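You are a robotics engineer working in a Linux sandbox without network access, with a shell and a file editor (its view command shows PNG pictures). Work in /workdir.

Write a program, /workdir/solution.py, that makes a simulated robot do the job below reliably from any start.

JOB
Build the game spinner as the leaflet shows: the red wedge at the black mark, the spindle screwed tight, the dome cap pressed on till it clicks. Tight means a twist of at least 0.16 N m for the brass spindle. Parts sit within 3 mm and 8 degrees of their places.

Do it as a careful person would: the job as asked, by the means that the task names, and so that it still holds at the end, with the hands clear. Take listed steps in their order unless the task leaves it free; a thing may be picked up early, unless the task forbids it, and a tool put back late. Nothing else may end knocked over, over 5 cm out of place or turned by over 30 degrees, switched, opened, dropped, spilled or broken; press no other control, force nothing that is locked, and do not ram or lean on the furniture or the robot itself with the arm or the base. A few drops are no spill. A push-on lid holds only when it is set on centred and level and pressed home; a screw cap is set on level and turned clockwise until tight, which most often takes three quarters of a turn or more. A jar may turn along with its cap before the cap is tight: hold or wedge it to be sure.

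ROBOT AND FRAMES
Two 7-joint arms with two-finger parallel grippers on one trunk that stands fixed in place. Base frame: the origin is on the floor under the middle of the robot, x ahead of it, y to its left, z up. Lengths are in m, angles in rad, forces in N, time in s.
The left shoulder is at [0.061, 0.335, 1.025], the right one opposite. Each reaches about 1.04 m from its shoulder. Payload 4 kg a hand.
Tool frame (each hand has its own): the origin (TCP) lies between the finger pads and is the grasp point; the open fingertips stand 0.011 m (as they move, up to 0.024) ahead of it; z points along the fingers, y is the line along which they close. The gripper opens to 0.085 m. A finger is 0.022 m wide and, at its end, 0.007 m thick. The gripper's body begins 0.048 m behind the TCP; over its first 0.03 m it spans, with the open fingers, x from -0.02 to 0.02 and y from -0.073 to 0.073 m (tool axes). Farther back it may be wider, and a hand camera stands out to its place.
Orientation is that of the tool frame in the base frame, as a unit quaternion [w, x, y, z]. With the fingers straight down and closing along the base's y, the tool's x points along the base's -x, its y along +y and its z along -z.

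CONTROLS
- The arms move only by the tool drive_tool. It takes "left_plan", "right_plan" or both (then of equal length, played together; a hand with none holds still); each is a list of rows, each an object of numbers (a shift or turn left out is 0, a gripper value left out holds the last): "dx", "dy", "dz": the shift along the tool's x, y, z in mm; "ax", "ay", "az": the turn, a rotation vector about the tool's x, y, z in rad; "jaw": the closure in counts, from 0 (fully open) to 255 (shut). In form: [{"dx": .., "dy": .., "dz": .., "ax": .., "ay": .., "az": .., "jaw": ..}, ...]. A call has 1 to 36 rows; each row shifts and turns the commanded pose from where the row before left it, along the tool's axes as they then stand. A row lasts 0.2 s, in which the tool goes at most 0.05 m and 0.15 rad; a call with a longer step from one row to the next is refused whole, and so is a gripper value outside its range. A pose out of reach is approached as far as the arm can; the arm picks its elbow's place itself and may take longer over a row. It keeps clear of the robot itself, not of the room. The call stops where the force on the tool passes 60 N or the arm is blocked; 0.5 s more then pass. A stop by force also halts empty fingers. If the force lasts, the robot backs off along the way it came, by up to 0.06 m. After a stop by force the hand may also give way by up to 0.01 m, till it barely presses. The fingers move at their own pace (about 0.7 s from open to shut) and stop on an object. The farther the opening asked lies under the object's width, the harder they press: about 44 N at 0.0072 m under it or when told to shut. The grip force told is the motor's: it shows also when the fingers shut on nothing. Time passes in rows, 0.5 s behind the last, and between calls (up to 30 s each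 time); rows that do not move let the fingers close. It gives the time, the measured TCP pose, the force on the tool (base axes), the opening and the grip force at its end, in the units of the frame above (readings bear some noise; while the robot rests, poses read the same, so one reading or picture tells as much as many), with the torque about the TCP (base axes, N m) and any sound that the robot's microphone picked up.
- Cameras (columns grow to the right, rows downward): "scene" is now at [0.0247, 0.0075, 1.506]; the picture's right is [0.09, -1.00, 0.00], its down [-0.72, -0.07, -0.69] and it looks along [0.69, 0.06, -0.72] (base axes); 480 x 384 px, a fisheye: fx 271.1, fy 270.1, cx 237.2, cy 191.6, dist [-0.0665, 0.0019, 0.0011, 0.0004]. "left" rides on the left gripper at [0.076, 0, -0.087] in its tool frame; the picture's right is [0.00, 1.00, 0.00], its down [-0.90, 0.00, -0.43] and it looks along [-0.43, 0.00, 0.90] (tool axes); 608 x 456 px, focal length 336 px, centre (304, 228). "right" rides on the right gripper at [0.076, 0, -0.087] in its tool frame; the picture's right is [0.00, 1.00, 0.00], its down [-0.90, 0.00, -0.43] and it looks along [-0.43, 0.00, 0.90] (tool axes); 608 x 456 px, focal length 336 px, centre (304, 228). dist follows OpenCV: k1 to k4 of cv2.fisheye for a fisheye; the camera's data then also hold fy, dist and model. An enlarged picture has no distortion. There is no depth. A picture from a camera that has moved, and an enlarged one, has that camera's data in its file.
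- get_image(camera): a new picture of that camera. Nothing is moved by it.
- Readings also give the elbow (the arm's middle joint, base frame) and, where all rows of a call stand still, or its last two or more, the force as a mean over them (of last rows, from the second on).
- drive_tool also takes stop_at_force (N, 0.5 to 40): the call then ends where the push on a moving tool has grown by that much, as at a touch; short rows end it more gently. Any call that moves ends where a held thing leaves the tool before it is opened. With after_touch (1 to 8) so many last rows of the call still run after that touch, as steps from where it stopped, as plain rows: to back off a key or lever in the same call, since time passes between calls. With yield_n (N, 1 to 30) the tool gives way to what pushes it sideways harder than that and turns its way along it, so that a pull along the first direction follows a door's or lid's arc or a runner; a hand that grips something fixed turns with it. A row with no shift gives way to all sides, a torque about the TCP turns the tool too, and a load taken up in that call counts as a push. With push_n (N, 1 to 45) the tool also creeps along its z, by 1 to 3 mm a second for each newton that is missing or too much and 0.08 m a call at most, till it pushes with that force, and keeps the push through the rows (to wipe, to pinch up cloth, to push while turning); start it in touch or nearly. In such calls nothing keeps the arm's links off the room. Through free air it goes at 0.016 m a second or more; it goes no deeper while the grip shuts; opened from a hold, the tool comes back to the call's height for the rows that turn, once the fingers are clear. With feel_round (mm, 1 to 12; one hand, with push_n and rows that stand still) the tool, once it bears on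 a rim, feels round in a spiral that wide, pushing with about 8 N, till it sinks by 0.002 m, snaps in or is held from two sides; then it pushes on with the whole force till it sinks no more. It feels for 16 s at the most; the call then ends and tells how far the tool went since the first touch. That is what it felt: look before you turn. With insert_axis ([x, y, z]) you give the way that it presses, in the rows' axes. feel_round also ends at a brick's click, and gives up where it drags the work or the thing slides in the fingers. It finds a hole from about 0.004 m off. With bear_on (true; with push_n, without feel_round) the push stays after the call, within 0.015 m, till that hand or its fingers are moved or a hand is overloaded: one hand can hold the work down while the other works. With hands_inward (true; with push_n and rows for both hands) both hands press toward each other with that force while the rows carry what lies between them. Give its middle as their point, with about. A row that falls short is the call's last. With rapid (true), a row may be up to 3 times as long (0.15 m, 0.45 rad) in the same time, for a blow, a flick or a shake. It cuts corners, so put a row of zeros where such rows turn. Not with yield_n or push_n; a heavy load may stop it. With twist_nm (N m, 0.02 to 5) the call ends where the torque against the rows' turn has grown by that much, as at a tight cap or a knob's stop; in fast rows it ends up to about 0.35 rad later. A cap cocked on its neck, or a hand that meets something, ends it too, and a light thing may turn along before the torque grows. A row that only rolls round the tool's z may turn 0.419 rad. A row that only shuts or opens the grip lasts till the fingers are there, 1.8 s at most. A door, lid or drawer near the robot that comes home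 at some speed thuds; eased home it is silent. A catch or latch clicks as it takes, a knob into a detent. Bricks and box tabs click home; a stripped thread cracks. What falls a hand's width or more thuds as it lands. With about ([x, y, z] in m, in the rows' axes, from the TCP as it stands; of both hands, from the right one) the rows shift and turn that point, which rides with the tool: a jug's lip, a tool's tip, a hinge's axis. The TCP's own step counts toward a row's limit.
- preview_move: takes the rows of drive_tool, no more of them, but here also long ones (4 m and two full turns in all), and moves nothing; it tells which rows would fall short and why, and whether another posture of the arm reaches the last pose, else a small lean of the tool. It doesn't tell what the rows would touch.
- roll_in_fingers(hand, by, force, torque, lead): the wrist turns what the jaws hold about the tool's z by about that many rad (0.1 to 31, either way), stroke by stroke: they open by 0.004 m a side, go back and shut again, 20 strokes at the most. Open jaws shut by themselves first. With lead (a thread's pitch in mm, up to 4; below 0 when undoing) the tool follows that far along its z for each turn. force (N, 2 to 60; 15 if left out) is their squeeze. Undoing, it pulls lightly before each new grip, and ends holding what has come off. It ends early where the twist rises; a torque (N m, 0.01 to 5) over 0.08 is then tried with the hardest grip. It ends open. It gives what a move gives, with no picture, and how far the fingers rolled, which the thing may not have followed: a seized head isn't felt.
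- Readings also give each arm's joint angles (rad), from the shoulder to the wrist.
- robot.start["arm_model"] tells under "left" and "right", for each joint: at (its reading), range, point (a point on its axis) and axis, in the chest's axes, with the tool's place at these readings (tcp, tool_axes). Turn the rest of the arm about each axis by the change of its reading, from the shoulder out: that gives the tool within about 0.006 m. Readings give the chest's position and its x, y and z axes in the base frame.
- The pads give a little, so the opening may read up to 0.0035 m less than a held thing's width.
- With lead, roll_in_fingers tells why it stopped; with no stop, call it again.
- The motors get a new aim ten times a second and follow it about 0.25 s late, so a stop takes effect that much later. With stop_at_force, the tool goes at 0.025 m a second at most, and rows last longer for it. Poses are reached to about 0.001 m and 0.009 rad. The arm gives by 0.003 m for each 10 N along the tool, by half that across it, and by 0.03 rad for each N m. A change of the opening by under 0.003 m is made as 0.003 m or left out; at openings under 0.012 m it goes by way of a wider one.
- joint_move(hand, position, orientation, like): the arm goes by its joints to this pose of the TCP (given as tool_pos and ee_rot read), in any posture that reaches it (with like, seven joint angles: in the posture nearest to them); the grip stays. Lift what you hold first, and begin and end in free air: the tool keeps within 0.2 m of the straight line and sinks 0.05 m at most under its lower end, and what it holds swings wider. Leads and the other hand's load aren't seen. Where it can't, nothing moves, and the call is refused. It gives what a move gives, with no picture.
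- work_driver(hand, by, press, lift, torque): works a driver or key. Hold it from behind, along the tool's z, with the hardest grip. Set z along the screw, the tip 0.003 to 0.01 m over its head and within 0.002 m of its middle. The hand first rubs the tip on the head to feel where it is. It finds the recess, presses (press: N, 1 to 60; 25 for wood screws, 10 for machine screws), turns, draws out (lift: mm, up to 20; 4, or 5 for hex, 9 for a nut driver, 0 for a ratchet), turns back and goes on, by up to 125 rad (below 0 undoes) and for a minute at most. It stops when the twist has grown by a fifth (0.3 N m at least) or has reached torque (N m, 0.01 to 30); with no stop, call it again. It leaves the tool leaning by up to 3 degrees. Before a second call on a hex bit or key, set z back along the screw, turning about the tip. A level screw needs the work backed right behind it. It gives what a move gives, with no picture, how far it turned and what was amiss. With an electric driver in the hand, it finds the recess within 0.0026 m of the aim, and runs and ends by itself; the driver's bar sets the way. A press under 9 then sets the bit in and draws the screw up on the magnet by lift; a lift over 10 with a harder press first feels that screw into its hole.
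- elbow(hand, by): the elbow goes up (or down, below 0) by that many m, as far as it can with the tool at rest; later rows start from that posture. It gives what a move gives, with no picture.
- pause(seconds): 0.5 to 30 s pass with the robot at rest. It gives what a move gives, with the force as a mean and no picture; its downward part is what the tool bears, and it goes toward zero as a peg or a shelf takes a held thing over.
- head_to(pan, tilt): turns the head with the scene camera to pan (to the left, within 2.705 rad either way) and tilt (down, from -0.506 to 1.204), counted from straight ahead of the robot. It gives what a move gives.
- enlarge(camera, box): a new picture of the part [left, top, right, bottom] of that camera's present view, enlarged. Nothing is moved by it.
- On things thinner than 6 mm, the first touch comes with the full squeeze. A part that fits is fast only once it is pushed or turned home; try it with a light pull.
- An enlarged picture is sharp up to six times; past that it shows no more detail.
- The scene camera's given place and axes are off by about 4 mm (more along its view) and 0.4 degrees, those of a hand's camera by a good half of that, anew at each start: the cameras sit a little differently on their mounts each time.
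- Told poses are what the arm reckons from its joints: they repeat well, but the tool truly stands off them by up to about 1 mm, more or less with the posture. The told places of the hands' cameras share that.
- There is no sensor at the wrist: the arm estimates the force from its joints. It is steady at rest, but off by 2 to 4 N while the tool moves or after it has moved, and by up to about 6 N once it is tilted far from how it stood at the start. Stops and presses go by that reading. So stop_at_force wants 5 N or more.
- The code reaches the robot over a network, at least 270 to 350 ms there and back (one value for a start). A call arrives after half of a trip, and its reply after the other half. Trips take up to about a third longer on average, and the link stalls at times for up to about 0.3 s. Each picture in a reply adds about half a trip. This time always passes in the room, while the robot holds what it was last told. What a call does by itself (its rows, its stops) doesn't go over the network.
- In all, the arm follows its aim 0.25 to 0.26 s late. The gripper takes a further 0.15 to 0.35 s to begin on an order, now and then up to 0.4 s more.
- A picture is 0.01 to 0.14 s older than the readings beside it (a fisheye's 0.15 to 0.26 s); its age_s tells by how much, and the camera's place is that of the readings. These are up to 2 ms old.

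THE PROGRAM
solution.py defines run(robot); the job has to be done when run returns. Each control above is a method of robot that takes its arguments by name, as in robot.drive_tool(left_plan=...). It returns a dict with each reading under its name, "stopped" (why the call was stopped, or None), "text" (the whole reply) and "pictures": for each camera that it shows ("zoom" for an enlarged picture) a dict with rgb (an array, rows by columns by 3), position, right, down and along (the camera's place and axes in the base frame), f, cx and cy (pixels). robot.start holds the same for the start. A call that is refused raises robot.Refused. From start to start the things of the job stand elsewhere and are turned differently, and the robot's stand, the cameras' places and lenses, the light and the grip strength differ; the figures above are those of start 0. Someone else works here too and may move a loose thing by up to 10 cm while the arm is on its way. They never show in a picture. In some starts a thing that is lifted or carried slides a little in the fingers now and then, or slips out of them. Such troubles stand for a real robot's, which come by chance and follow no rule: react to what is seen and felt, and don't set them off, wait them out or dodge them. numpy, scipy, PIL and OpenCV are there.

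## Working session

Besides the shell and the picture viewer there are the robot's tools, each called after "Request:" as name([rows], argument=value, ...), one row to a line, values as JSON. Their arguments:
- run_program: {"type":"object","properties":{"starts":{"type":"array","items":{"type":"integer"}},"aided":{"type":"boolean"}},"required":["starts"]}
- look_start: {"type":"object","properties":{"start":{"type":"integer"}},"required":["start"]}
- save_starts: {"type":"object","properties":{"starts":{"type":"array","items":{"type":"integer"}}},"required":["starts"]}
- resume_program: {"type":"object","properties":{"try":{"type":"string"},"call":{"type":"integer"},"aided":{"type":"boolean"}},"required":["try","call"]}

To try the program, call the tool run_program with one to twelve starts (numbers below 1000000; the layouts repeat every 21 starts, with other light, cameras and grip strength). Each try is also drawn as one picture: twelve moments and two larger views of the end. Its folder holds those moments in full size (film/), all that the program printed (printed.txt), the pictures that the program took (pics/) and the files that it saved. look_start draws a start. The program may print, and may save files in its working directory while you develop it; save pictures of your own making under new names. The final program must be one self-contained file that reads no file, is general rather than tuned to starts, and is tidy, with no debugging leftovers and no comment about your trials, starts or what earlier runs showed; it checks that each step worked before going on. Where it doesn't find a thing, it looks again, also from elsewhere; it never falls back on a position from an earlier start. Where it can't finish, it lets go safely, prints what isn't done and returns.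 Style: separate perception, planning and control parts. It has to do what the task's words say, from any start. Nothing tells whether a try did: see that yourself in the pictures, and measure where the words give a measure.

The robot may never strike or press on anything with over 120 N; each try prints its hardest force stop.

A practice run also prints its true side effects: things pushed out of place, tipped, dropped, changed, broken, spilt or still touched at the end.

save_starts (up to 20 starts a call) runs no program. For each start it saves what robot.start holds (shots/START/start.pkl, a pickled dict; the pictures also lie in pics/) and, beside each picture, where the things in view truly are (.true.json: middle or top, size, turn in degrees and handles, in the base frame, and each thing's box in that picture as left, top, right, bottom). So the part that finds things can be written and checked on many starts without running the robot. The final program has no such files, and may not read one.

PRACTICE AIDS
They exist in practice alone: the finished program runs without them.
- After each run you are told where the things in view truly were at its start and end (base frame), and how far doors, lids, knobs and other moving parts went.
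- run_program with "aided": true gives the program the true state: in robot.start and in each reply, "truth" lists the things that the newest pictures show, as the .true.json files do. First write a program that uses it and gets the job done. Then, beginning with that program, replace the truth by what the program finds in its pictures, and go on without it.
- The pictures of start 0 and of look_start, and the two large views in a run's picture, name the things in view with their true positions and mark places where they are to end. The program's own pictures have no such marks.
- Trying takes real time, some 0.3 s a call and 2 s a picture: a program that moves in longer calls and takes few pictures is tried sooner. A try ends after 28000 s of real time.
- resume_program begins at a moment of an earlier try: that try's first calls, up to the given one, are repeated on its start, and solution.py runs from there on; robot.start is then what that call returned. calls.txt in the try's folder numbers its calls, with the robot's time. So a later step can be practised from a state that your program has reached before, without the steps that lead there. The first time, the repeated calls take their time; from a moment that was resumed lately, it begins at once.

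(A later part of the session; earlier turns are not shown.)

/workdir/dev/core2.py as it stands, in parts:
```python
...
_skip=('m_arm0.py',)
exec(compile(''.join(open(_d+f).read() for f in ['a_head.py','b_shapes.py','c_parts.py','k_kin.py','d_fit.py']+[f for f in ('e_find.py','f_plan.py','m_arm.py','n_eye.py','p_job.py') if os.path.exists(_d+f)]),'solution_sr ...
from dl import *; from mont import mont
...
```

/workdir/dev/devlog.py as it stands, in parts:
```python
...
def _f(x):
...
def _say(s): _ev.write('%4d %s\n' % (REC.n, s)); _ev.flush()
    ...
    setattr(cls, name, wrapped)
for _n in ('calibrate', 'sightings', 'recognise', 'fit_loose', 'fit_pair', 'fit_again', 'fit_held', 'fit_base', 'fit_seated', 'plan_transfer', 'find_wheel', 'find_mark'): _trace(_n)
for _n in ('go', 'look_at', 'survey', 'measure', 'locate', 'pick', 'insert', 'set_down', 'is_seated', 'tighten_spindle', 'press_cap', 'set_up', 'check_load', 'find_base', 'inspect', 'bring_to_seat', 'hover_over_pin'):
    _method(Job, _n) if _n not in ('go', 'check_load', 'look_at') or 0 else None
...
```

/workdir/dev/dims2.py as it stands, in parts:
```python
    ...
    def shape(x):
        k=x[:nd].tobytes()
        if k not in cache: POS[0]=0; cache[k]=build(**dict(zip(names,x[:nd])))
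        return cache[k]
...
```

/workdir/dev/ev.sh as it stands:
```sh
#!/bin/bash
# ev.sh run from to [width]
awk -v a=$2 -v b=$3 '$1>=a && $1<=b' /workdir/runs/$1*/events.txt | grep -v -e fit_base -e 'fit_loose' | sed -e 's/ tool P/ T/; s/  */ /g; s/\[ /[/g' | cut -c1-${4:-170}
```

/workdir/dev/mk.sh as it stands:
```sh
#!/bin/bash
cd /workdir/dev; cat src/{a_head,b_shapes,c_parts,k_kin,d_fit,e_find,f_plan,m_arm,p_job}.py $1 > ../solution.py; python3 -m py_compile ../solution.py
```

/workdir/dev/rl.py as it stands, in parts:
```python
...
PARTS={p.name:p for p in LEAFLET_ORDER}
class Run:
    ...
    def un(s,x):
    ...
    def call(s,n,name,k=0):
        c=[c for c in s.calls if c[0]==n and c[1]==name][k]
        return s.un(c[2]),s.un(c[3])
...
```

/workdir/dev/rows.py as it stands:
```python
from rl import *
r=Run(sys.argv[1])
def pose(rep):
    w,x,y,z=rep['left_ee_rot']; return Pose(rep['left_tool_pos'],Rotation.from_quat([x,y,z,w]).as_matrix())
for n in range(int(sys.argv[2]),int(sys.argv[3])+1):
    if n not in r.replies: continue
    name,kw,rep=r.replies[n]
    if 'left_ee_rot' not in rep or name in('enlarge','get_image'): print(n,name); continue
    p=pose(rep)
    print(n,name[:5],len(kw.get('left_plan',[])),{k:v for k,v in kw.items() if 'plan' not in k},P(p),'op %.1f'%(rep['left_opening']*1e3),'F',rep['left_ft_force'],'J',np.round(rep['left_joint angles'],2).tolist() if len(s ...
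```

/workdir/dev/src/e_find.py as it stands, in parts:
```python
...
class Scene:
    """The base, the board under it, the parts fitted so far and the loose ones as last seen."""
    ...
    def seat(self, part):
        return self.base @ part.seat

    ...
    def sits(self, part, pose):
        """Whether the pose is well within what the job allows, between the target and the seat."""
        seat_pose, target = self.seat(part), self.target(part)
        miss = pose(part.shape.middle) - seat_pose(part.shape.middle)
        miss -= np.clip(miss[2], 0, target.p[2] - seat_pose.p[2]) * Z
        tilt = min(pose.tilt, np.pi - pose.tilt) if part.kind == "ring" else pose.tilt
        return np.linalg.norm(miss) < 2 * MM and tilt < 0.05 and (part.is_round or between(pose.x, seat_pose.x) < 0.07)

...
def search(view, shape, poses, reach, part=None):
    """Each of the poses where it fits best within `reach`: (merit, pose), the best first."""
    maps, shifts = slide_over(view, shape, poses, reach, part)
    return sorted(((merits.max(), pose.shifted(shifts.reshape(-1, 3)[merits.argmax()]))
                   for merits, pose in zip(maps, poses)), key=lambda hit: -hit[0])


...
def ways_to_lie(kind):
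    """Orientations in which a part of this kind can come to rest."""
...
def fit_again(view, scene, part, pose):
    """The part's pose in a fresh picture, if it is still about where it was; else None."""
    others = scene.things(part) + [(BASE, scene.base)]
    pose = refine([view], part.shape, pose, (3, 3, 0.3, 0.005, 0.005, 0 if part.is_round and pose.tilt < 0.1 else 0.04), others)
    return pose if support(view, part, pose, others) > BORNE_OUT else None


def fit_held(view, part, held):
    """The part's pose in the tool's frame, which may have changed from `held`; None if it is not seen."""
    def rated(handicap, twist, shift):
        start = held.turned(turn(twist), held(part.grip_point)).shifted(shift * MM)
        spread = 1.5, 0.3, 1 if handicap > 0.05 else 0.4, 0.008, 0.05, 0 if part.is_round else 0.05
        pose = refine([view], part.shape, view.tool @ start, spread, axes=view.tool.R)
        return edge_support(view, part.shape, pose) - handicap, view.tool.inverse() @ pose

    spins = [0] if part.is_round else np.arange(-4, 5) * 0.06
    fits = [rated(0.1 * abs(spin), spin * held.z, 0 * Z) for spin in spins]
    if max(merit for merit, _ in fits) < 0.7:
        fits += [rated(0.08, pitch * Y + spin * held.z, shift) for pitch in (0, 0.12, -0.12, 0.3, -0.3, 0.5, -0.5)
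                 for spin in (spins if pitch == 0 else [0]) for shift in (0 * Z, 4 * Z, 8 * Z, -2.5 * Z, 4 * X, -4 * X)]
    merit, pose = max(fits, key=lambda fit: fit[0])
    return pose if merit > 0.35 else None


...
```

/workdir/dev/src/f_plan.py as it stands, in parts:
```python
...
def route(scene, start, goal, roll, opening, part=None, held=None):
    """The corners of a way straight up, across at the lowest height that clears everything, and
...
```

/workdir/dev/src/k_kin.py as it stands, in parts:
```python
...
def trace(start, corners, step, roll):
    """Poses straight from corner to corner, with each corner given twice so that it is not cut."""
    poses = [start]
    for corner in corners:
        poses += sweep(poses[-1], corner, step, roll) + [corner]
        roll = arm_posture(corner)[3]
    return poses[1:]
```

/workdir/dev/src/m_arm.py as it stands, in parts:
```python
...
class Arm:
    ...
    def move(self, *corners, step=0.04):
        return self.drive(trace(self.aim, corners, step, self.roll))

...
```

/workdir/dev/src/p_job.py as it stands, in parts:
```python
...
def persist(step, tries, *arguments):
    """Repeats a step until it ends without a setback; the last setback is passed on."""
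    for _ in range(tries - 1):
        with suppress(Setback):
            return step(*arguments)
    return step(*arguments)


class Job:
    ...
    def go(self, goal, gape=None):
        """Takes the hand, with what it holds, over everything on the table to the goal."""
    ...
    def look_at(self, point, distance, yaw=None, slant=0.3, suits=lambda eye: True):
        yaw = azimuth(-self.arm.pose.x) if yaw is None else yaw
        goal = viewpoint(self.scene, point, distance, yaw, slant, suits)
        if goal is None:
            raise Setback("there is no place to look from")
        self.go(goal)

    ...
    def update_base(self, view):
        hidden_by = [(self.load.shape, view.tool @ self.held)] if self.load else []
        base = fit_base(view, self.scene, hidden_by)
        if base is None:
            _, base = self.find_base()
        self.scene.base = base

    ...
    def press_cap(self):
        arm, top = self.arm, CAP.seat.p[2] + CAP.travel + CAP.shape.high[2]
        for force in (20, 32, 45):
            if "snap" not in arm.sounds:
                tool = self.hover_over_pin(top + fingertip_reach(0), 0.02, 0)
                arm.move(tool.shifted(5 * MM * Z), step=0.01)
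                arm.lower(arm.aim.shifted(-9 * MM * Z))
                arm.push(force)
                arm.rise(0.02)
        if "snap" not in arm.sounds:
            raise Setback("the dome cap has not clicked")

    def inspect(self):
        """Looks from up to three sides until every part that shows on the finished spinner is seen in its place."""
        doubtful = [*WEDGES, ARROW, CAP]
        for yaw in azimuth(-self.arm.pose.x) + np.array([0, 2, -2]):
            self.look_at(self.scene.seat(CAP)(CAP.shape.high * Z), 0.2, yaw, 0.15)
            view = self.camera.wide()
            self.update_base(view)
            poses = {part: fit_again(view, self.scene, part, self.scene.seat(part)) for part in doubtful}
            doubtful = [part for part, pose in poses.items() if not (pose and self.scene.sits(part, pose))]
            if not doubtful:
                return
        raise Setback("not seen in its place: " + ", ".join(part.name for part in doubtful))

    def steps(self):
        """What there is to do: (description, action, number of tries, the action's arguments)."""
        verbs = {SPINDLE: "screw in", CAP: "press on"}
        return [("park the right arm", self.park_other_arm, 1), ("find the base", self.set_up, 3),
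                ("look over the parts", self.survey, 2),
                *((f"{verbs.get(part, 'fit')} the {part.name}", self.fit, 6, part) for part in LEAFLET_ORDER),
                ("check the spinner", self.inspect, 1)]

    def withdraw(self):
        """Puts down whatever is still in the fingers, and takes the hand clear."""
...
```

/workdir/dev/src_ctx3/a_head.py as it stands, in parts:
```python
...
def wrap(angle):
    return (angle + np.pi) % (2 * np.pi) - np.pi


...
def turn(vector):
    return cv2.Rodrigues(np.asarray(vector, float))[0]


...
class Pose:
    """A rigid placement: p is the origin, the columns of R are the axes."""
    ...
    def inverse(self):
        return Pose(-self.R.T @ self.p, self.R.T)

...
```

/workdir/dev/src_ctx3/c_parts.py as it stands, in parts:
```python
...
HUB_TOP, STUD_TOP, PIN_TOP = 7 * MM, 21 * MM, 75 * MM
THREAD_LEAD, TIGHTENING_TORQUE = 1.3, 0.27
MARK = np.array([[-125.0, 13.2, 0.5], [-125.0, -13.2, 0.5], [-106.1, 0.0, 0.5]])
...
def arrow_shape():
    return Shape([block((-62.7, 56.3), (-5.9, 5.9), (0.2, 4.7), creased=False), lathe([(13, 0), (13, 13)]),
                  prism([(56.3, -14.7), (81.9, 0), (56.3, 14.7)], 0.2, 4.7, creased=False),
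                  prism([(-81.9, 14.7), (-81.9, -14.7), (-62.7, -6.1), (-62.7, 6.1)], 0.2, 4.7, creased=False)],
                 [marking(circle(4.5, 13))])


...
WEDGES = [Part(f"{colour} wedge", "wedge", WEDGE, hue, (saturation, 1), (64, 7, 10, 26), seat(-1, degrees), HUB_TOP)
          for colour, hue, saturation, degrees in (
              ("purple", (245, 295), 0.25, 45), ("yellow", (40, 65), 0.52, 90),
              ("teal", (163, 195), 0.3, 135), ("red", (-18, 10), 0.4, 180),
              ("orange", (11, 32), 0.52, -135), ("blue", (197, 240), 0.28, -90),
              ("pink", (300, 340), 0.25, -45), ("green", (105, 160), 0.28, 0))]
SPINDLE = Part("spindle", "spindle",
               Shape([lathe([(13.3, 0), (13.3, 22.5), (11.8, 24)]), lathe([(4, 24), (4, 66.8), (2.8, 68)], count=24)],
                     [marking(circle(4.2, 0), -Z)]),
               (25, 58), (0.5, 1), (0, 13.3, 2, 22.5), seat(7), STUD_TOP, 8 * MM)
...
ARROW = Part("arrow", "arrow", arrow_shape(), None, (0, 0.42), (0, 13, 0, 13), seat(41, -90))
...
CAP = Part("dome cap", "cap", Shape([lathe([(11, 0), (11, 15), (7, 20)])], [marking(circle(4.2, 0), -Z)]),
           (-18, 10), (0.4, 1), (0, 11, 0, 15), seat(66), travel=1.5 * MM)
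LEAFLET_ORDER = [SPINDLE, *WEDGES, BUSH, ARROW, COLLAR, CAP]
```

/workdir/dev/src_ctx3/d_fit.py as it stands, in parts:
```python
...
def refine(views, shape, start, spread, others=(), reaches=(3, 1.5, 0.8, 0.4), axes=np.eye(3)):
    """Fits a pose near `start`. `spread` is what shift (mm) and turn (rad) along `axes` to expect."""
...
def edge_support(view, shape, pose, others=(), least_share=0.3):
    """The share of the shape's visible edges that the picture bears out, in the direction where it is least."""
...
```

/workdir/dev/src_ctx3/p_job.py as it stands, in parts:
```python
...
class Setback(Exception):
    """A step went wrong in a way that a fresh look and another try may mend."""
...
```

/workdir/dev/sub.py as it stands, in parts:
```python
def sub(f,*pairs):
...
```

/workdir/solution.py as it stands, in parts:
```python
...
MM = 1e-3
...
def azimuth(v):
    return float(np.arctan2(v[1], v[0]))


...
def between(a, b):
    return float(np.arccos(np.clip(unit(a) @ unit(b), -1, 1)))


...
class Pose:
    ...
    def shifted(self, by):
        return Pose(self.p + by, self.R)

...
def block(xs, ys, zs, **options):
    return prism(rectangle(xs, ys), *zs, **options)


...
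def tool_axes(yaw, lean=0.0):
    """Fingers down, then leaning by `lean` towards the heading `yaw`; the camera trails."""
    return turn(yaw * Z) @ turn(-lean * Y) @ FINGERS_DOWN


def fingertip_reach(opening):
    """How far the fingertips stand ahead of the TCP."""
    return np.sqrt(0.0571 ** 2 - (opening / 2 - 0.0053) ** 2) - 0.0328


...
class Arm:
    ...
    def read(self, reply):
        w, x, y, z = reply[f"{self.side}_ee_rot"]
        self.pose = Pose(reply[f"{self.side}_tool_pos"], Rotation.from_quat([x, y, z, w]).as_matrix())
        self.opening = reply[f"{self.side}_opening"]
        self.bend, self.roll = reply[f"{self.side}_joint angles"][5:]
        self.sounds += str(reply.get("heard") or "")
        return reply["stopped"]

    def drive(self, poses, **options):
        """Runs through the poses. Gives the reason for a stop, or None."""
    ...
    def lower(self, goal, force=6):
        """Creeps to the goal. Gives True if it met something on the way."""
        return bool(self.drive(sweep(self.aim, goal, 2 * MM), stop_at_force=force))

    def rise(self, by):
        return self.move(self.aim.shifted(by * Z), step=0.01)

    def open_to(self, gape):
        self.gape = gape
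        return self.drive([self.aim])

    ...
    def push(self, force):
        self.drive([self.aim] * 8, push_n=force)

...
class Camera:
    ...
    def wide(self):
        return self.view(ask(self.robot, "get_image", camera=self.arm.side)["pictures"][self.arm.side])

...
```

```bash
cd /workdir/dev; ./ev.sh 018_start59 296 319 175 | grep -v -e recognise -e sightings -e plan_tr -e 'measure ' | tail -9; cat > t13.py <<'E'
from rl import *
for name in sys.argv[1:]:
    r=Run(name); o=[]
    n0=[c[0] for c in r.calls if c[1]=='fit_seated' and c[2][1][2][1]=='arrow'][-1]
    for c in r.calls:
        if c[1]=='fit_base' and c[0]>=n0-1 and c[3]:
            a,res=r.call(c[0],'fit_base'); v,sc=a[:2]; seat_=res@ARROW.seat
            best=max(((edge_support(v,ARROW.shape,p,(),0.1),p) for y in np.arange(-0.3,0.31,0.05) for p in [refine([v],ARROW.shape,seat_@Pose(R=turn(y*Z)),(0.5,.5,.1,0,0,.05))]),key=lambda f:f[0])
            o.append('%d:%.1f(%.1f)'%(c[0],np.degrees(wrap(best[1].yaw-seat_.yaw)),best[0]))
    print(name,*o)
E
python3 t13.py 018_start59 018_start50 018_start47 018_start46 018_start45 018_start44 018_start43 018_start79; python3 rows.py 018_start59 330 366 | cut -c1-170
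```

```text
 309 pick ['arrow'] -> None T([580.5 592. 801. ] z[0. 0. -1.] y89.8) open 24.7
 312 fit_held ['arrow'] -> P([-0.3 0.1 23.3] z[0.05 -0. -1. ] y-179.9) (1.9s)
 314 line_up [] -> None T([704.2 369.1 888.5] z[-0. 0.05 -1. ] y89.8) open 24.7
 315 lower [] -> True T([704.3 368.7 849. ] z[-0. 0.05 -1. ] y89.8) open 24.7
 315 insert [] -> None T([704.3 368.7 849. ] z[-0. 0.05 -1. ] y89.8) open 24.7
 319 fit_seated ['arrow'] -> (0.904, P([704.1 369.3 825.4] z[0. -0.01 1. ] y-90.2)) (0.0s)
 319 is_seated ['arrow'] -> True T([704.6 368.6 877.1] z[-0. 0.05 -1. ] y89.8) open 38.0
 319 bring_to_seat ['arrow'] -> None T([704.6 368.6 877.1] z[-0. 0.05 -1. ] y89.8) open 38.0
 319 ==== collar
018_start59 318:0.1(0.6) 332:0.1(0.7) 337:9.6(0.7) 351:9.5(0.7) 356:9.6(0.7) 359:9.5(0.7) 367:9.6(0.8) 369:9.7(0.7) 371:9.7(0.8)
018_start50 327:-0.1(0.8) 341:-0.4(0.7) 347:-0.4(0.6) 361:-0.5(0.6) 367:-0.5(0.6) 370:-0.6(0.6) 378:-0.6(0.6) 386:-0.3(0.7)
018_start47 308:0.2(0.7) 322:-0.1(0.6) 327:-0.0(0.6) 341:-0.0(0.6) 346:-0.1(0.6) 349:-0.1(0.7) 357:-0.0(0.8)
018_start46 328:0.2(0.6) 342:-0.1(0.7) 347:-0.0(0.7) 361:-0.1(0.7) 367:0.0(0.7) 370:-0.1(0.7) 378:0.1(0.7)
018_start45 303:0.2(0.6) 317:-0.0(0.7) 322:-0.1(0.6) 336:-0.2(0.7) 341:-0.2(0.7) 344:-0.2(0.7) 352:-0.0(0.8)
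018_start44 321:-0.0(0.8) 335:-0.4(0.6) 340:-0.5(0.6) 354:-0.7(0.6) 361:-0.5(0.6) 364:-0.7(0.6) 372:-0.7(0.6) 380:-0.4(0.7)
018_start43 348:0.2(0.6) 362:-0.1(0.8) 367:-0.1(0.6) 381:-0.1(0.7) 386:-0.1(0.7) 389:-0.1(0.7) 397:-0.0(0.7)
018_start79 326:-0.1(0.6) 357:-0.6(0.5) 362:-0.6(0.6) 376:-0.7(0.7) 381:-0.7(0.6) 384:-0.9(0.5) 392:-0.9(0.6) 400:-0.6(0.7)
330 drive 11 {} P([704.8 370.3 894.9] z[-0. -0. -1.] y-120.3) op 20.5 F [-0.1, -0.9, 0.9] J  
331 enlarge
332 get_image
333 drive 2 {} P([704.3 369.4 890.6] z[ 0.  0. -1.] y-119.8) op 20.5 F [0.6, -0.6, 0.6] J  
334 drive 16 {'stop_at_force': 6} P([704.4 369.1 864. ] z[ 0.01  0.   -1.  ] y-119.7) op 20.5 F [1.8, -1.8, 5.4] J  
335 drive 1 {} P([704.4 369.3 864. ] z[ 0.  0. -1.] y-119.7) op 33.4 F [1.4, -1.2, 0.3] J  
336 drive 4 {} P([703.9 369.2 883. ] z[ 0.  0. -1.] y-119.7) op 33.4 F [0.8, -0.6, -1.1] J  
337 get_image
338 enlarge
339 drive 2 {} P([704.1 369.1 894.3] z[ 0.  0. -1.] y-119.7) op 33.4 F [0.9, -1.3, -0.9] J  
340 drive 11 {} P([585.2  90.6 895.9] z[ 0.01  0.02 -1.  ] y-119.9) op 33.4 F [0.1, -1.7, -0.9] J  
341 enlarge
342 drive 7 {} P([578.9  79.4 817.7] z[ 0.  0. -1.] y-150.1) op 33.4 F [0.9, -1.0, -0.3] J  
343 enlarge
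344 drive 2 {} P([579.3  78.8 817.6] z[ 0.  0. -1.] y-150.1) op 33.4 F [0.8, -1.7, -0.1] J  
345 drive 16 {'stop_at_force': 8} P([579.   79.4 786.7] z[-0.  0. -1.] y-150.1) op 33.4 F [0.3, -0.5, 1.6] J  
346 drive 1 {} P([579.9  79.  787.4] z[ 0.  0. -1.] y-150.1) op 22.0 F [0.2, -0.4, 0.5] J  
347 drive 3 {} P([579.9  79.  802.2] z[ 0.  0. -1.] y-150.1) op 22.0 F [0.9, -1.2, -0.5] J  
348 drive 6 {} P([579.5  78.9 898.3] z[ 0.  0. -1.] y-150.1) op 21.7 F [0.7, -0.4, 0.7] J  
349 drive 11 {} P([705.  368.8 895. ] z[-0.  0. -1.] y-120.3) op 21.7 F [0.5, 0.0, 0.7] J  
350 enlarge
351 get_image
352 drive 2 {} P([705.1 368.8 890.4] z[-0.  0. -1.] y-120.3) op 21.7 F [-0.2, -1.5, 0.2] J  
353 drive 9 {'stop_at_force': 6} P([705.  369.3 876.4] z[-0.  0. -1.] y-120.3) op 21.7 F [0.8, -0.9, 3.9] J  
354 drive 1 {} P([705.1 369.1 874.3] z[-0.  0. -1.] y-120.3) op 33.8 F [2.2, -1.6, 0.7] J  
355 drive 5 {} P([705.3 368.8 909.3] z[-0.  0. -1.] y-120.3) op 33.8 F [0.9, -0.2, -0.9] J  
356 get_image
357 enlarge
358 drive 4 {} P([704.7 369.5 915.1] z[-0.  0. -1.] y-120.3) op 0.0 F [0.6, -1.5, -0.9] J  
359 get_image
360 drive 2 {} P([704.6 369.6 915.2] z[-0.  0. -1.] y-120.3) op 0.0 F [0.5, -1.5, -0.9] J  
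361 drive 3 {} P([704.3 369.7 899.7] z[-0.  0. -1.] y-120.3) op 0.0 F [1.3, -1.7, 1.4] J  
362 drive 5 {'stop_at_force': 6} P([705.4 369.9 895.2] z[ 0.  0. -1.] y-119.7) op 0.0 F [0.4, -1.2, 6.0] J  
363 drive 8 {'push_n': 20} P([705.  369.7 893.6] z[ 0.  0. -1.] y-119.7) op 0.0 F [-5.4, -0.4, 20.7] J  
364 drive 4 {} P([705.  369.7 899. ] z[ 0. -0. -1.] y-119.7) op 0.0 F [1.0, -1.1, -0.4] J  
365 drive 2 {} P([704.5 370.2 910.8] z[ 0. -0. -1.] y-119.9) op 0.0 F [1.9, -1.9, -1.8] J  
366 drive 8 {} P([704.3 403.9 972.2] z[ 0.   -0.13 -0.99] y-89.6) op 0.0 F [0.4, -1.2, 0.2] J  
```

```bash
cd /workdir/dev; cat ../runs/01[68]*/events.txt | grep heard | cut -c6- | sort | uniq -c; cat ../runs/01[68]*/events.txt | grep stopped: | cut -c6-110 | sed 's/[0-9.]\+/N/g' | sort | uniq -c; python3 - <<'E'
from sub import sub
sub('c_parts.py',("block((-62.7, 56.3), (-5.9, 5.9), (0.2, 4.7), creased=False)","block((-62.7, 56.3), (-5.9, 5.9), (0.2, 4.7), creased=False)"))
sub('e_find.py',("def fit_held(",'''def find_arrow(view, scene):
    """The fitted arrow's pose, however it has spun on its pin; None if it is not seen."""
    poses = [scene.seat(ARROW) @ Pose(R=axes) for axes in ways_to_lie(ARROW.kind)]
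    fits = (fit_again(view, scene, ARROW, pose) for _, pose in search(view, ARROW.shape, poses, 3 * MM, ARROW)[:4])
    return next(filter(None, fits), None)


def fit_held('''))
open('src/f_plan.py','a').write('''

def plan_arrow_swing(scene, pose):
    """Tool poses that keep the arrow's shaft between the fingertips while it swings to its seat."""
    seat_pose = scene.seat(ARROW)
    angle = wrap(pose.yaw - seat_pose.yaw)
    stages = [seat_pose @ Pose(R=turn(stage * Z)) for stage in np.linspace(angle, 0, 2 + int(abs(angle) / 0.07))]
    forks = [Pose([along, 0, fingertip_reach(ARROW.width) - 4 * MM], tool_axes(yaw))
             for along in (0.04, -0.04) for yaw in (0, np.pi)]
    return min(([stage @ fork for stage in stages] for fork in forks), key=lambda way: sum(map(awkwardness, way)))
''')
sub('p_job.py',("                arm.push(force)\n                arm.rise(0.02)","                arm.push(force)\n                arm.rise(0.045)"),
("    def inspect(self):","    def steps",'''    def overview(self, turn_by=0.0):
        """A wide picture of the built spinner from above."""
        self.look_at(self.scene.seat(CAP)(CAP.shape.high * Z), 0.2, azimuth(-self.arm.pose.x) + turn_by, 0.15)
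        view = self.camera.wide()
        self.update_base(view)
        return view

    def point_arrow(self):
        """The arrow spins freely, so that fitting the parts above it may have turned it."""
        arm, turn_by = self.arm, 0
        for _ in range(5):
            pose = find_arrow(self.overview(turn_by), self.scene)
            turn_by = 0 if pose else 1.3
            if pose and between(pose.x, self.scene.seat(ARROW).x) < 0.05:
                return
            if pose:
                way = plan_arrow_swing(self.scene, pose)
                self.go(way[0].shifted(0.035 * Z), ARROW.width)
                if not arm.lower(way[0], 8):
                    arm.open_to(ARROW_SHAFT + 1.5 * MM)
                    arm.drive(way + way[-1:])
                    arm.open_to(ARROW.width)
                arm.rise(0.035)
        raise Setback("the arrow does not point as in the leaflet")

    def inspect(self):
        """Looks from up to three sides until every part that shows on the built spinner is seen in its place."""
        doubtful = [*WEDGES, ARROW, CAP]
        for turn_by in (0, 2, 2):
            view = self.overview(turn_by)
            poses = {part: fit_again(view, self.scene, part, self.scene.seat(part)) for part in doubtful}
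            doubtful = [part for part, pose in poses.items() if not (pose and self.scene.sits(part, pose))]
            if not doubtful:
                return
        raise Setback("not seen in its place: " + ", ".join(part.name for part in doubtful))

'''),
('                ("check the spinner", self.inspect, 1)]','                ("point the arrow", self.point_arrow, 2), ("check the spinner", self.inspect, 2)]'))
sub('c_parts.py',("THREAD_LEAD, TIGHTENING_TORQUE","ARROW_SHAFT = 11.8 * MM\nTHREAD_LEAD, TIGHTENING_TORQUE"))
sub('/workdir/dev/devlog.py',("'inspect', ","'inspect', 'point_arrow', "),("'find_wheel', 'find_mark'","'find_wheel', 'find_mark', 'find_arrow'"))
E
cat > mkres.py <<'E'
"""dev: mkres.py run call 'python body using job' -> solution.py that goes on from that call with the logged scene"""
from rl import *
r=Run(sys.argv[1]); n=int(sys.argv[2]); body=open(sys.argv[3]).read()
sc=v=None
for c in r.calls:
    if c[0]<=n:
        for a in c[2][1]:
            if isinstance(a,tuple) and a[0]=='Scene': sc=r.un(a)
            if isinstance(a,tuple) and a[0]=='View': v=a
S=lambda p:'Pose(%r,%r)'%(p.p.tolist(),p.R.tolist())
t='''

def run(robot):
    robot.start.setdefault("pictures", {})
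    if "left" not in robot.start["pictures"]: robot.start["pictures"]["left"] = robot.get_image(camera="left")["pictures"]["left"]
    job = Job(robot); arm = job.arm; arm.gape = arm.opening; PARTS = {p.name: p for p in LEAFLET_ORDER}
    scene = job.scene = Scene(%s); scene.board = %s
    scene.loose = {%s}
    scene.fitted = [PARTS[k] for k in %r]
    job.camera.mount, job.camera.balance = %s, np.array(%r)
'''%(S(sc.base),S(sc.board),', '.join('PARTS[%r]: %s'%(p.name,S(q)) for p,q in sc.loose.items()),[p.name for p in sc.fitted],S(r.un(v[3])),v[4].tolist())
t+=''.join('    '+l+'\n' for l in body.splitlines())
open('_res.py','w').write(t+open('devlog.py').read()); os.system('./mk.sh _res.py'); print([p.name for p in sc.loose],len(sc.fitted))
E
cat > b1.py <<'E'
job.point_arrow(); print('first done', REC.n)
for a in (0.5, -1.7, 3.0):
    way = plan_arrow_swing(scene, scene.seat(ARROW) @ Pose(R=turn(a * Z)))[::-1]
    job.go(way[0].shifted(0.035 * Z), ARROW.width); arm.lower(way[0], 8); arm.open_to(0.0135); arm.drive(way + way[-1:]); arm.open_to(0.026); arm.rise(0.035)
    job.point_arrow(); print(a, 'done', REC.n)
job.inspect(); job.withdraw()
E
python3 mkres.py 018_start59 367 b1.py
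```

```text
     11 heard snap
     22 stopped: stopped in row N (left hand): it sank and bears again, or is held from two sides; the commanded 
      1 stopped: stopped in row N (left hand): the held thing left the tool; the commanded pose is now the measu
      1 stopped: stopped in row N (left hand): the held thing left the tool; the commanded pose is now the measur
     24 stopped: the twist at the wrist rose to the torque asked for
[] 13
```

Request:
resume_program(try="018_start59", call=366)

```text
start 59: the program ran to its end; ended at 1175 s after 66 calls; force stops 0; side effects: none; picture: runs/019_start59/film.png
truly, at the start (base frame, m): spinner base middle [0.695, 0.37, 0.783], turned -90.0 degrees; red game wedge middle [0.685, 0.538, 0.774], turned -169.0 degrees; teal game wedge middle [0.792, 0.198, 0.774], turned -90.0 degrees; yellow game wedge middle [0.687, 0.102, 0.774], turned -90.0 degrees; purple game wedge middle [0.792, 0.638, 0.774], turned -90.0 degrees; green game wedge middle [0.792, 0.102, 0.774], turned -90.0 degrees; pink game wedge middle [0.687, 0.198, 0.774], turned -90.0 degrees; blue game wedge middle [0.794, 0.545, 0.774], turned 100.0 degrees; orange game wedge middle [0.687, 0.638, 0.774], turned -90.0 degrees; nylon bush middle [0.534, 0.316, 0.762], turned -117.0 degrees; spinner arrow middle [0.58, 0.592, 0.767], turned -90.0 degrees; top collar middle [0.493, 0.149, 0.754], turned 144.0 degrees; brass spindle middle [0.453, 0.168, 0.763], turned -111.0 degrees; dome cap middle [0.58, 0.079, 0.771], turned -90.0 degrees; spinner board middle [0.69, 0.37, 0.755], turned -90.0 degrees
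truly, at the end (base frame, m): spinner base middle [0.695, 0.37, 0.783], turned -90.0 degrees; red game wedge middle [0.647, 0.37, 0.796], turned 90.0 degrees; teal game wedge middle [0.663, 0.41, 0.796], turned 45.0 degrees; yellow game wedge middle [0.705, 0.427, 0.796], turned 0.0 degrees; purple game wedge middle [0.746, 0.411, 0.796], turned -45.0 degrees; green game wedge middle [0.763, 0.37, 0.796], turned -90.0 degrees; pink game wedge middle [0.745, 0.329, 0.796], turned -135.0 degrees; blue game wedge middle [0.705, 0.312, 0.796], turned 180.0 degrees; orange game wedge middle [0.664, 0.328, 0.796], turned 135.0 degrees; spinner arrow middle [0.704, 0.37, 0.832], turned -89.0 degrees; brass spindle middle [0.705, 0.37, 0.825], turned -82.0 degrees; dome cap middle [0.705, 0.37, 0.86], turned -57.0 degrees; spinner board middle [0.69, 0.37, 0.755], turned -90.0 degrees; spinner leaflet middle [0.978, 0.395, 0.883], turned -90.0 degrees
first done 11
0.5 done 27
-1.7 done 43
3.0 done 63
cpu 6 s
```

View /workdir/runs/018_start46/film.png

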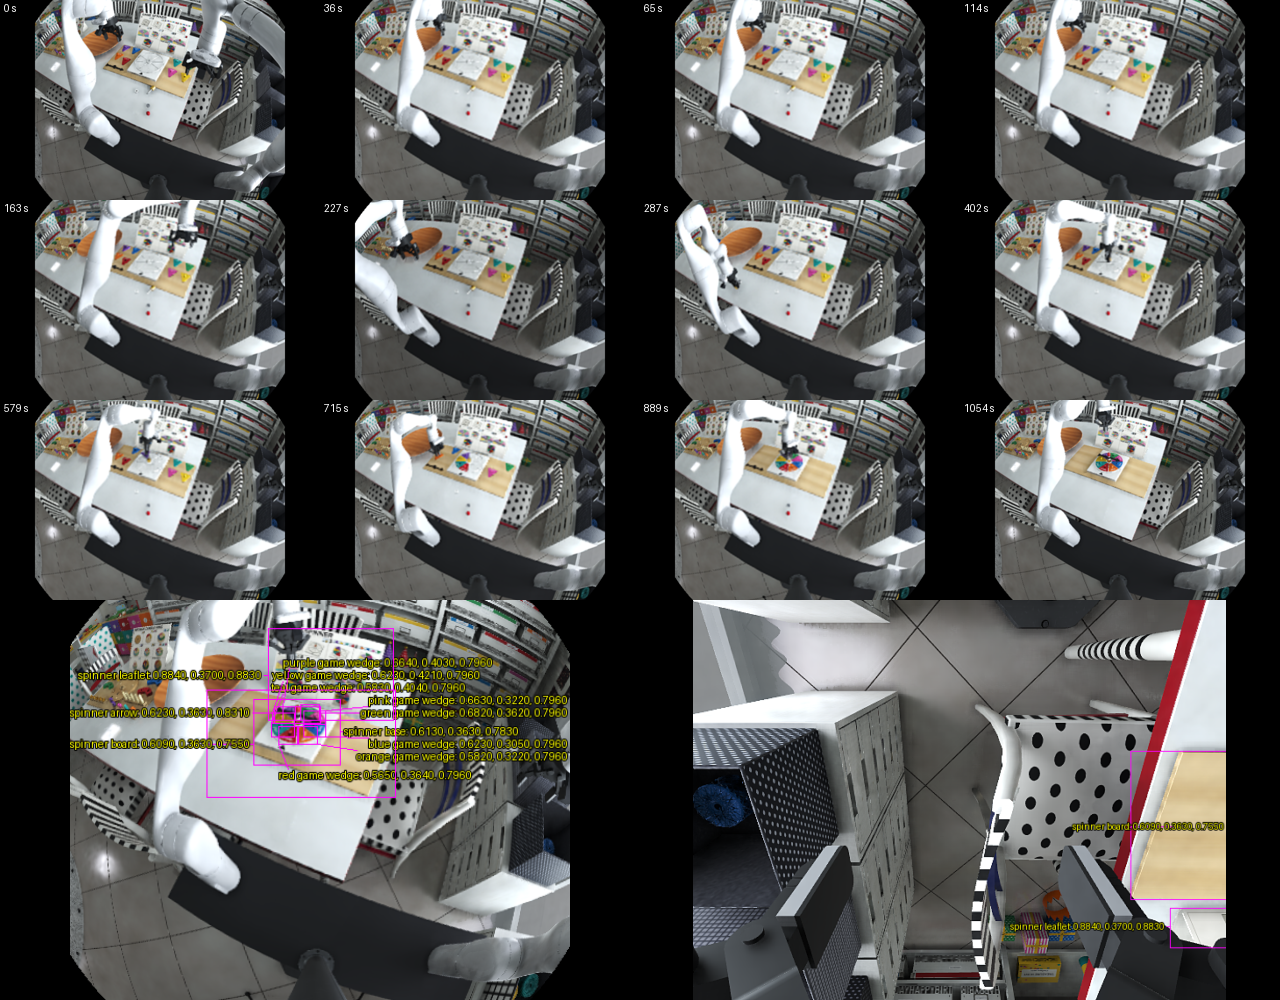

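```bash
cd /workdir/dev; for r in 018_start47 018_start59; do grep -n "left the tool" ../runs/$r/events.txt | cut -c1-90; done; python3 rows.py 018_start47 68 73 | cut -c1-150;  python3 rows.py 018_start59 69 74 | cut -c1-150; ./ev.sh 018_start47 60 90 | grep locate;  ./ev.sh 018_start59 60 90 | grep locate
```

```text
80:  72 stopped: stopped in row 4 (left hand): the held thing left the tool; the commanded
80:  73 stopped: stopped in row 18 (left hand): the held thing left the tool; the commande
68 drive 2 {} P([435.8 131.5 815.3] z[-0.02 -0.71 -0.7 ] y85.0) op 39.1 F [-1.8, 1.4, -0.9] J  
69 drive 20 {'stop_at_force': 8} P([436.1 131.3 776.5] z[-0.02 -0.71 -0.7 ] y85.0) op 39.1 F [-2.1, 1.9, 0.2] J  
70 drive 1 {} P([436.  131.2 776.5] z[-0.02 -0.71 -0.71] y85.2) op 26.9 F [-1.8, 1.1, -0.1] J  
71 drive 3 {} P([436.1 131.  791.8] z[-0.02 -0.71 -0.7 ] y85.1) op 26.9 F [-1.1, 1.7, -1.3] J  
72 drive 4 {} P([435.5 131.5 851. ] z[-0.02 -0.71 -0.7 ] y85.2) op 0.0 F [-3.1, 2.5, -0.9] J  stopped in row 4 (left hand): the held thing left the to
73 drive 9 {} P([434.  118.5 908.8] z[-0.   -0.03 -1.  ] y85.1) op 0.0 F [-1.2, 2.2, -0.9] J  
69 drive 20 {'stop_at_force': 8} P([456.5 178.1 777.4] z[ 0.24  0.56 -0.79] y-109.8) op 39.1 F [-1.4, -0.1, 1.5] J  
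70 drive 1 {} P([456.6 177.9 777. ] z[ 0.24  0.57 -0.79] y-109.9) op 27.0 F [-1.8, -0.2, 1.9] J  
71 drive 3 {} P([456.3 178.1 792.8] z[ 0.24  0.57 -0.79] y-109.9) op 27.0 F [-0.6, -0.4, -2.3] J  
72 drive 5 {} P([455.7 177.7 852.5] z[ 0.24  0.57 -0.79] y-109.9) op 27.0 F [-1.7, -0.3, -1.3] J  
73 drive 20 {} P([697.  381.6 852.5] z[ 0.39 -0.68 -0.62] y-60.4) op 0.0 F [2.4, -0.7, 0.4] J  stopped in row 18 (left hand): the held thing left the 
74 drive 10 {} P([690.1 392.4 943.3] z[-0.01  0.02 -1.  ] y-60.6) op 0.0 F [-1.0, 0.0, -0.2] J  
 65 locate ['spindle'] -> P([434.4 110. 763.4] z[0.06 1. -0.01] y-19.4) T([438.1 156.9 888.8] z[0. 0.02 -1. ] y-97.2) open 85.1
 79 locate ['spindle'] -> P([409.5 99.6 749.7] z[0. 0. 1.] y0.1) T([407.5 87.2 909.1] z[0. -0.03 -1. ] y85.1) open 0.0
 65 locate ['spindle'] -> P([464.5 199.9 763.8] z[-0.36 -0.93 0. ] y-21.3) T([453.6 181.5 889. ] z[0. 0.02 -1. ] y-97.5) open 85.1
 82 locate ['spindle'] -> P([641.4 363.9 796.8] z[-0.26 0.97 0. ] y-165.1) T([639.1 408.1 922.9] z[0.02 0.02 -1. ] y-120.7) open 0.0
```

```bash
cd /workdir/dev; for d in ../runs/01[1-8]*; do [ -f $d/events.txt ] && awk -v d=$(basename $d) '/====/{p=$3} /left the tool|not in the fingers|no longer|did not close|met something/{print d,p,substr($0,1,80)}' $d/events.txt; done | grep -v stopped: | cut -c1-110; cat > stress.py <<'E'


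# ---- stress: drop each part once somewhere on its way ----
import random as _rnd
_dropped = set()
_insert0 = Job.insert
def _insert(self, goal):
    part, arm = self.load, self.arm
    if part not in _dropped and part is not SPINDLE:
        _dropped.add(part)
        rnd = _rnd.Random(int(self.robot.start["left_tool_pos"][0] * 1e4) + len(_dropped))
        depth = part.entry - part.seat.p[2] - part.travel
        tool = (goal @ self.held.inverse()).shifted((depth + 0.01) * Z)
        corners = route(self.scene, arm.aim, tool, arm.roll, arm.opening, part, self.held)
        way = trace(corners[0], corners[1:], 0.01, arm.roll)
        k = int(len(way) * rnd.uniform(0.3, 0.95))
        arm.move(corners[0], step=0.02); arm.drive(way[:k + 1]); arm.open_to(part.gape); arm.drive([arm.aim] * 4); arm.open_to(0)
        _say('DROPPED at %s' % _f(arm.pose @ self.held))
    return _insert0(self, goal)
Job.insert = _insert
def run(robot):
    job = Job(robot)
    for name, *step in job.steps():
        n = REC.n
        try: persist(*step); print('   ok', name, REC.n - n)
        except Setback as e:
            print('FAILED', name, e)
            job.withdraw()
            if 'wedge' not in name: break
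    job.withdraw()
E
cat stress.py devlog.py > _s.py; ./mk.sh _s.py
```

```text
014_start0 red  144 !! insert: the part is not in the fingers
014_start0 pink  218 !! pick: the part is no longer where it was
014_start0 bush  276 !! pick: the part is no longer where it was
015_start12 orange  357 !! pick: the part is no longer where it was
015_start16 purple  113 !! pick: the part is no longer where it was
015_start16 yellow  169 !! pick: the part is no longer where it was
015_start16 yellow  200 !! pick: the part is no longer where it was
015_start16 bush  435 !! pick: the fingers met something on their way down
015_start16 arrow  550 !! pick: the part is no longer where it was
018_start46 arrow  305 !! pick: the part is no longer where it was
018_start47 spindle   72 !! insert: the part is not in the fingers
018_start59 spindle   73 !! insert: the part is not in the fingers
018_start79 yellow  134 !! pick: the fingers did not close on the part
```

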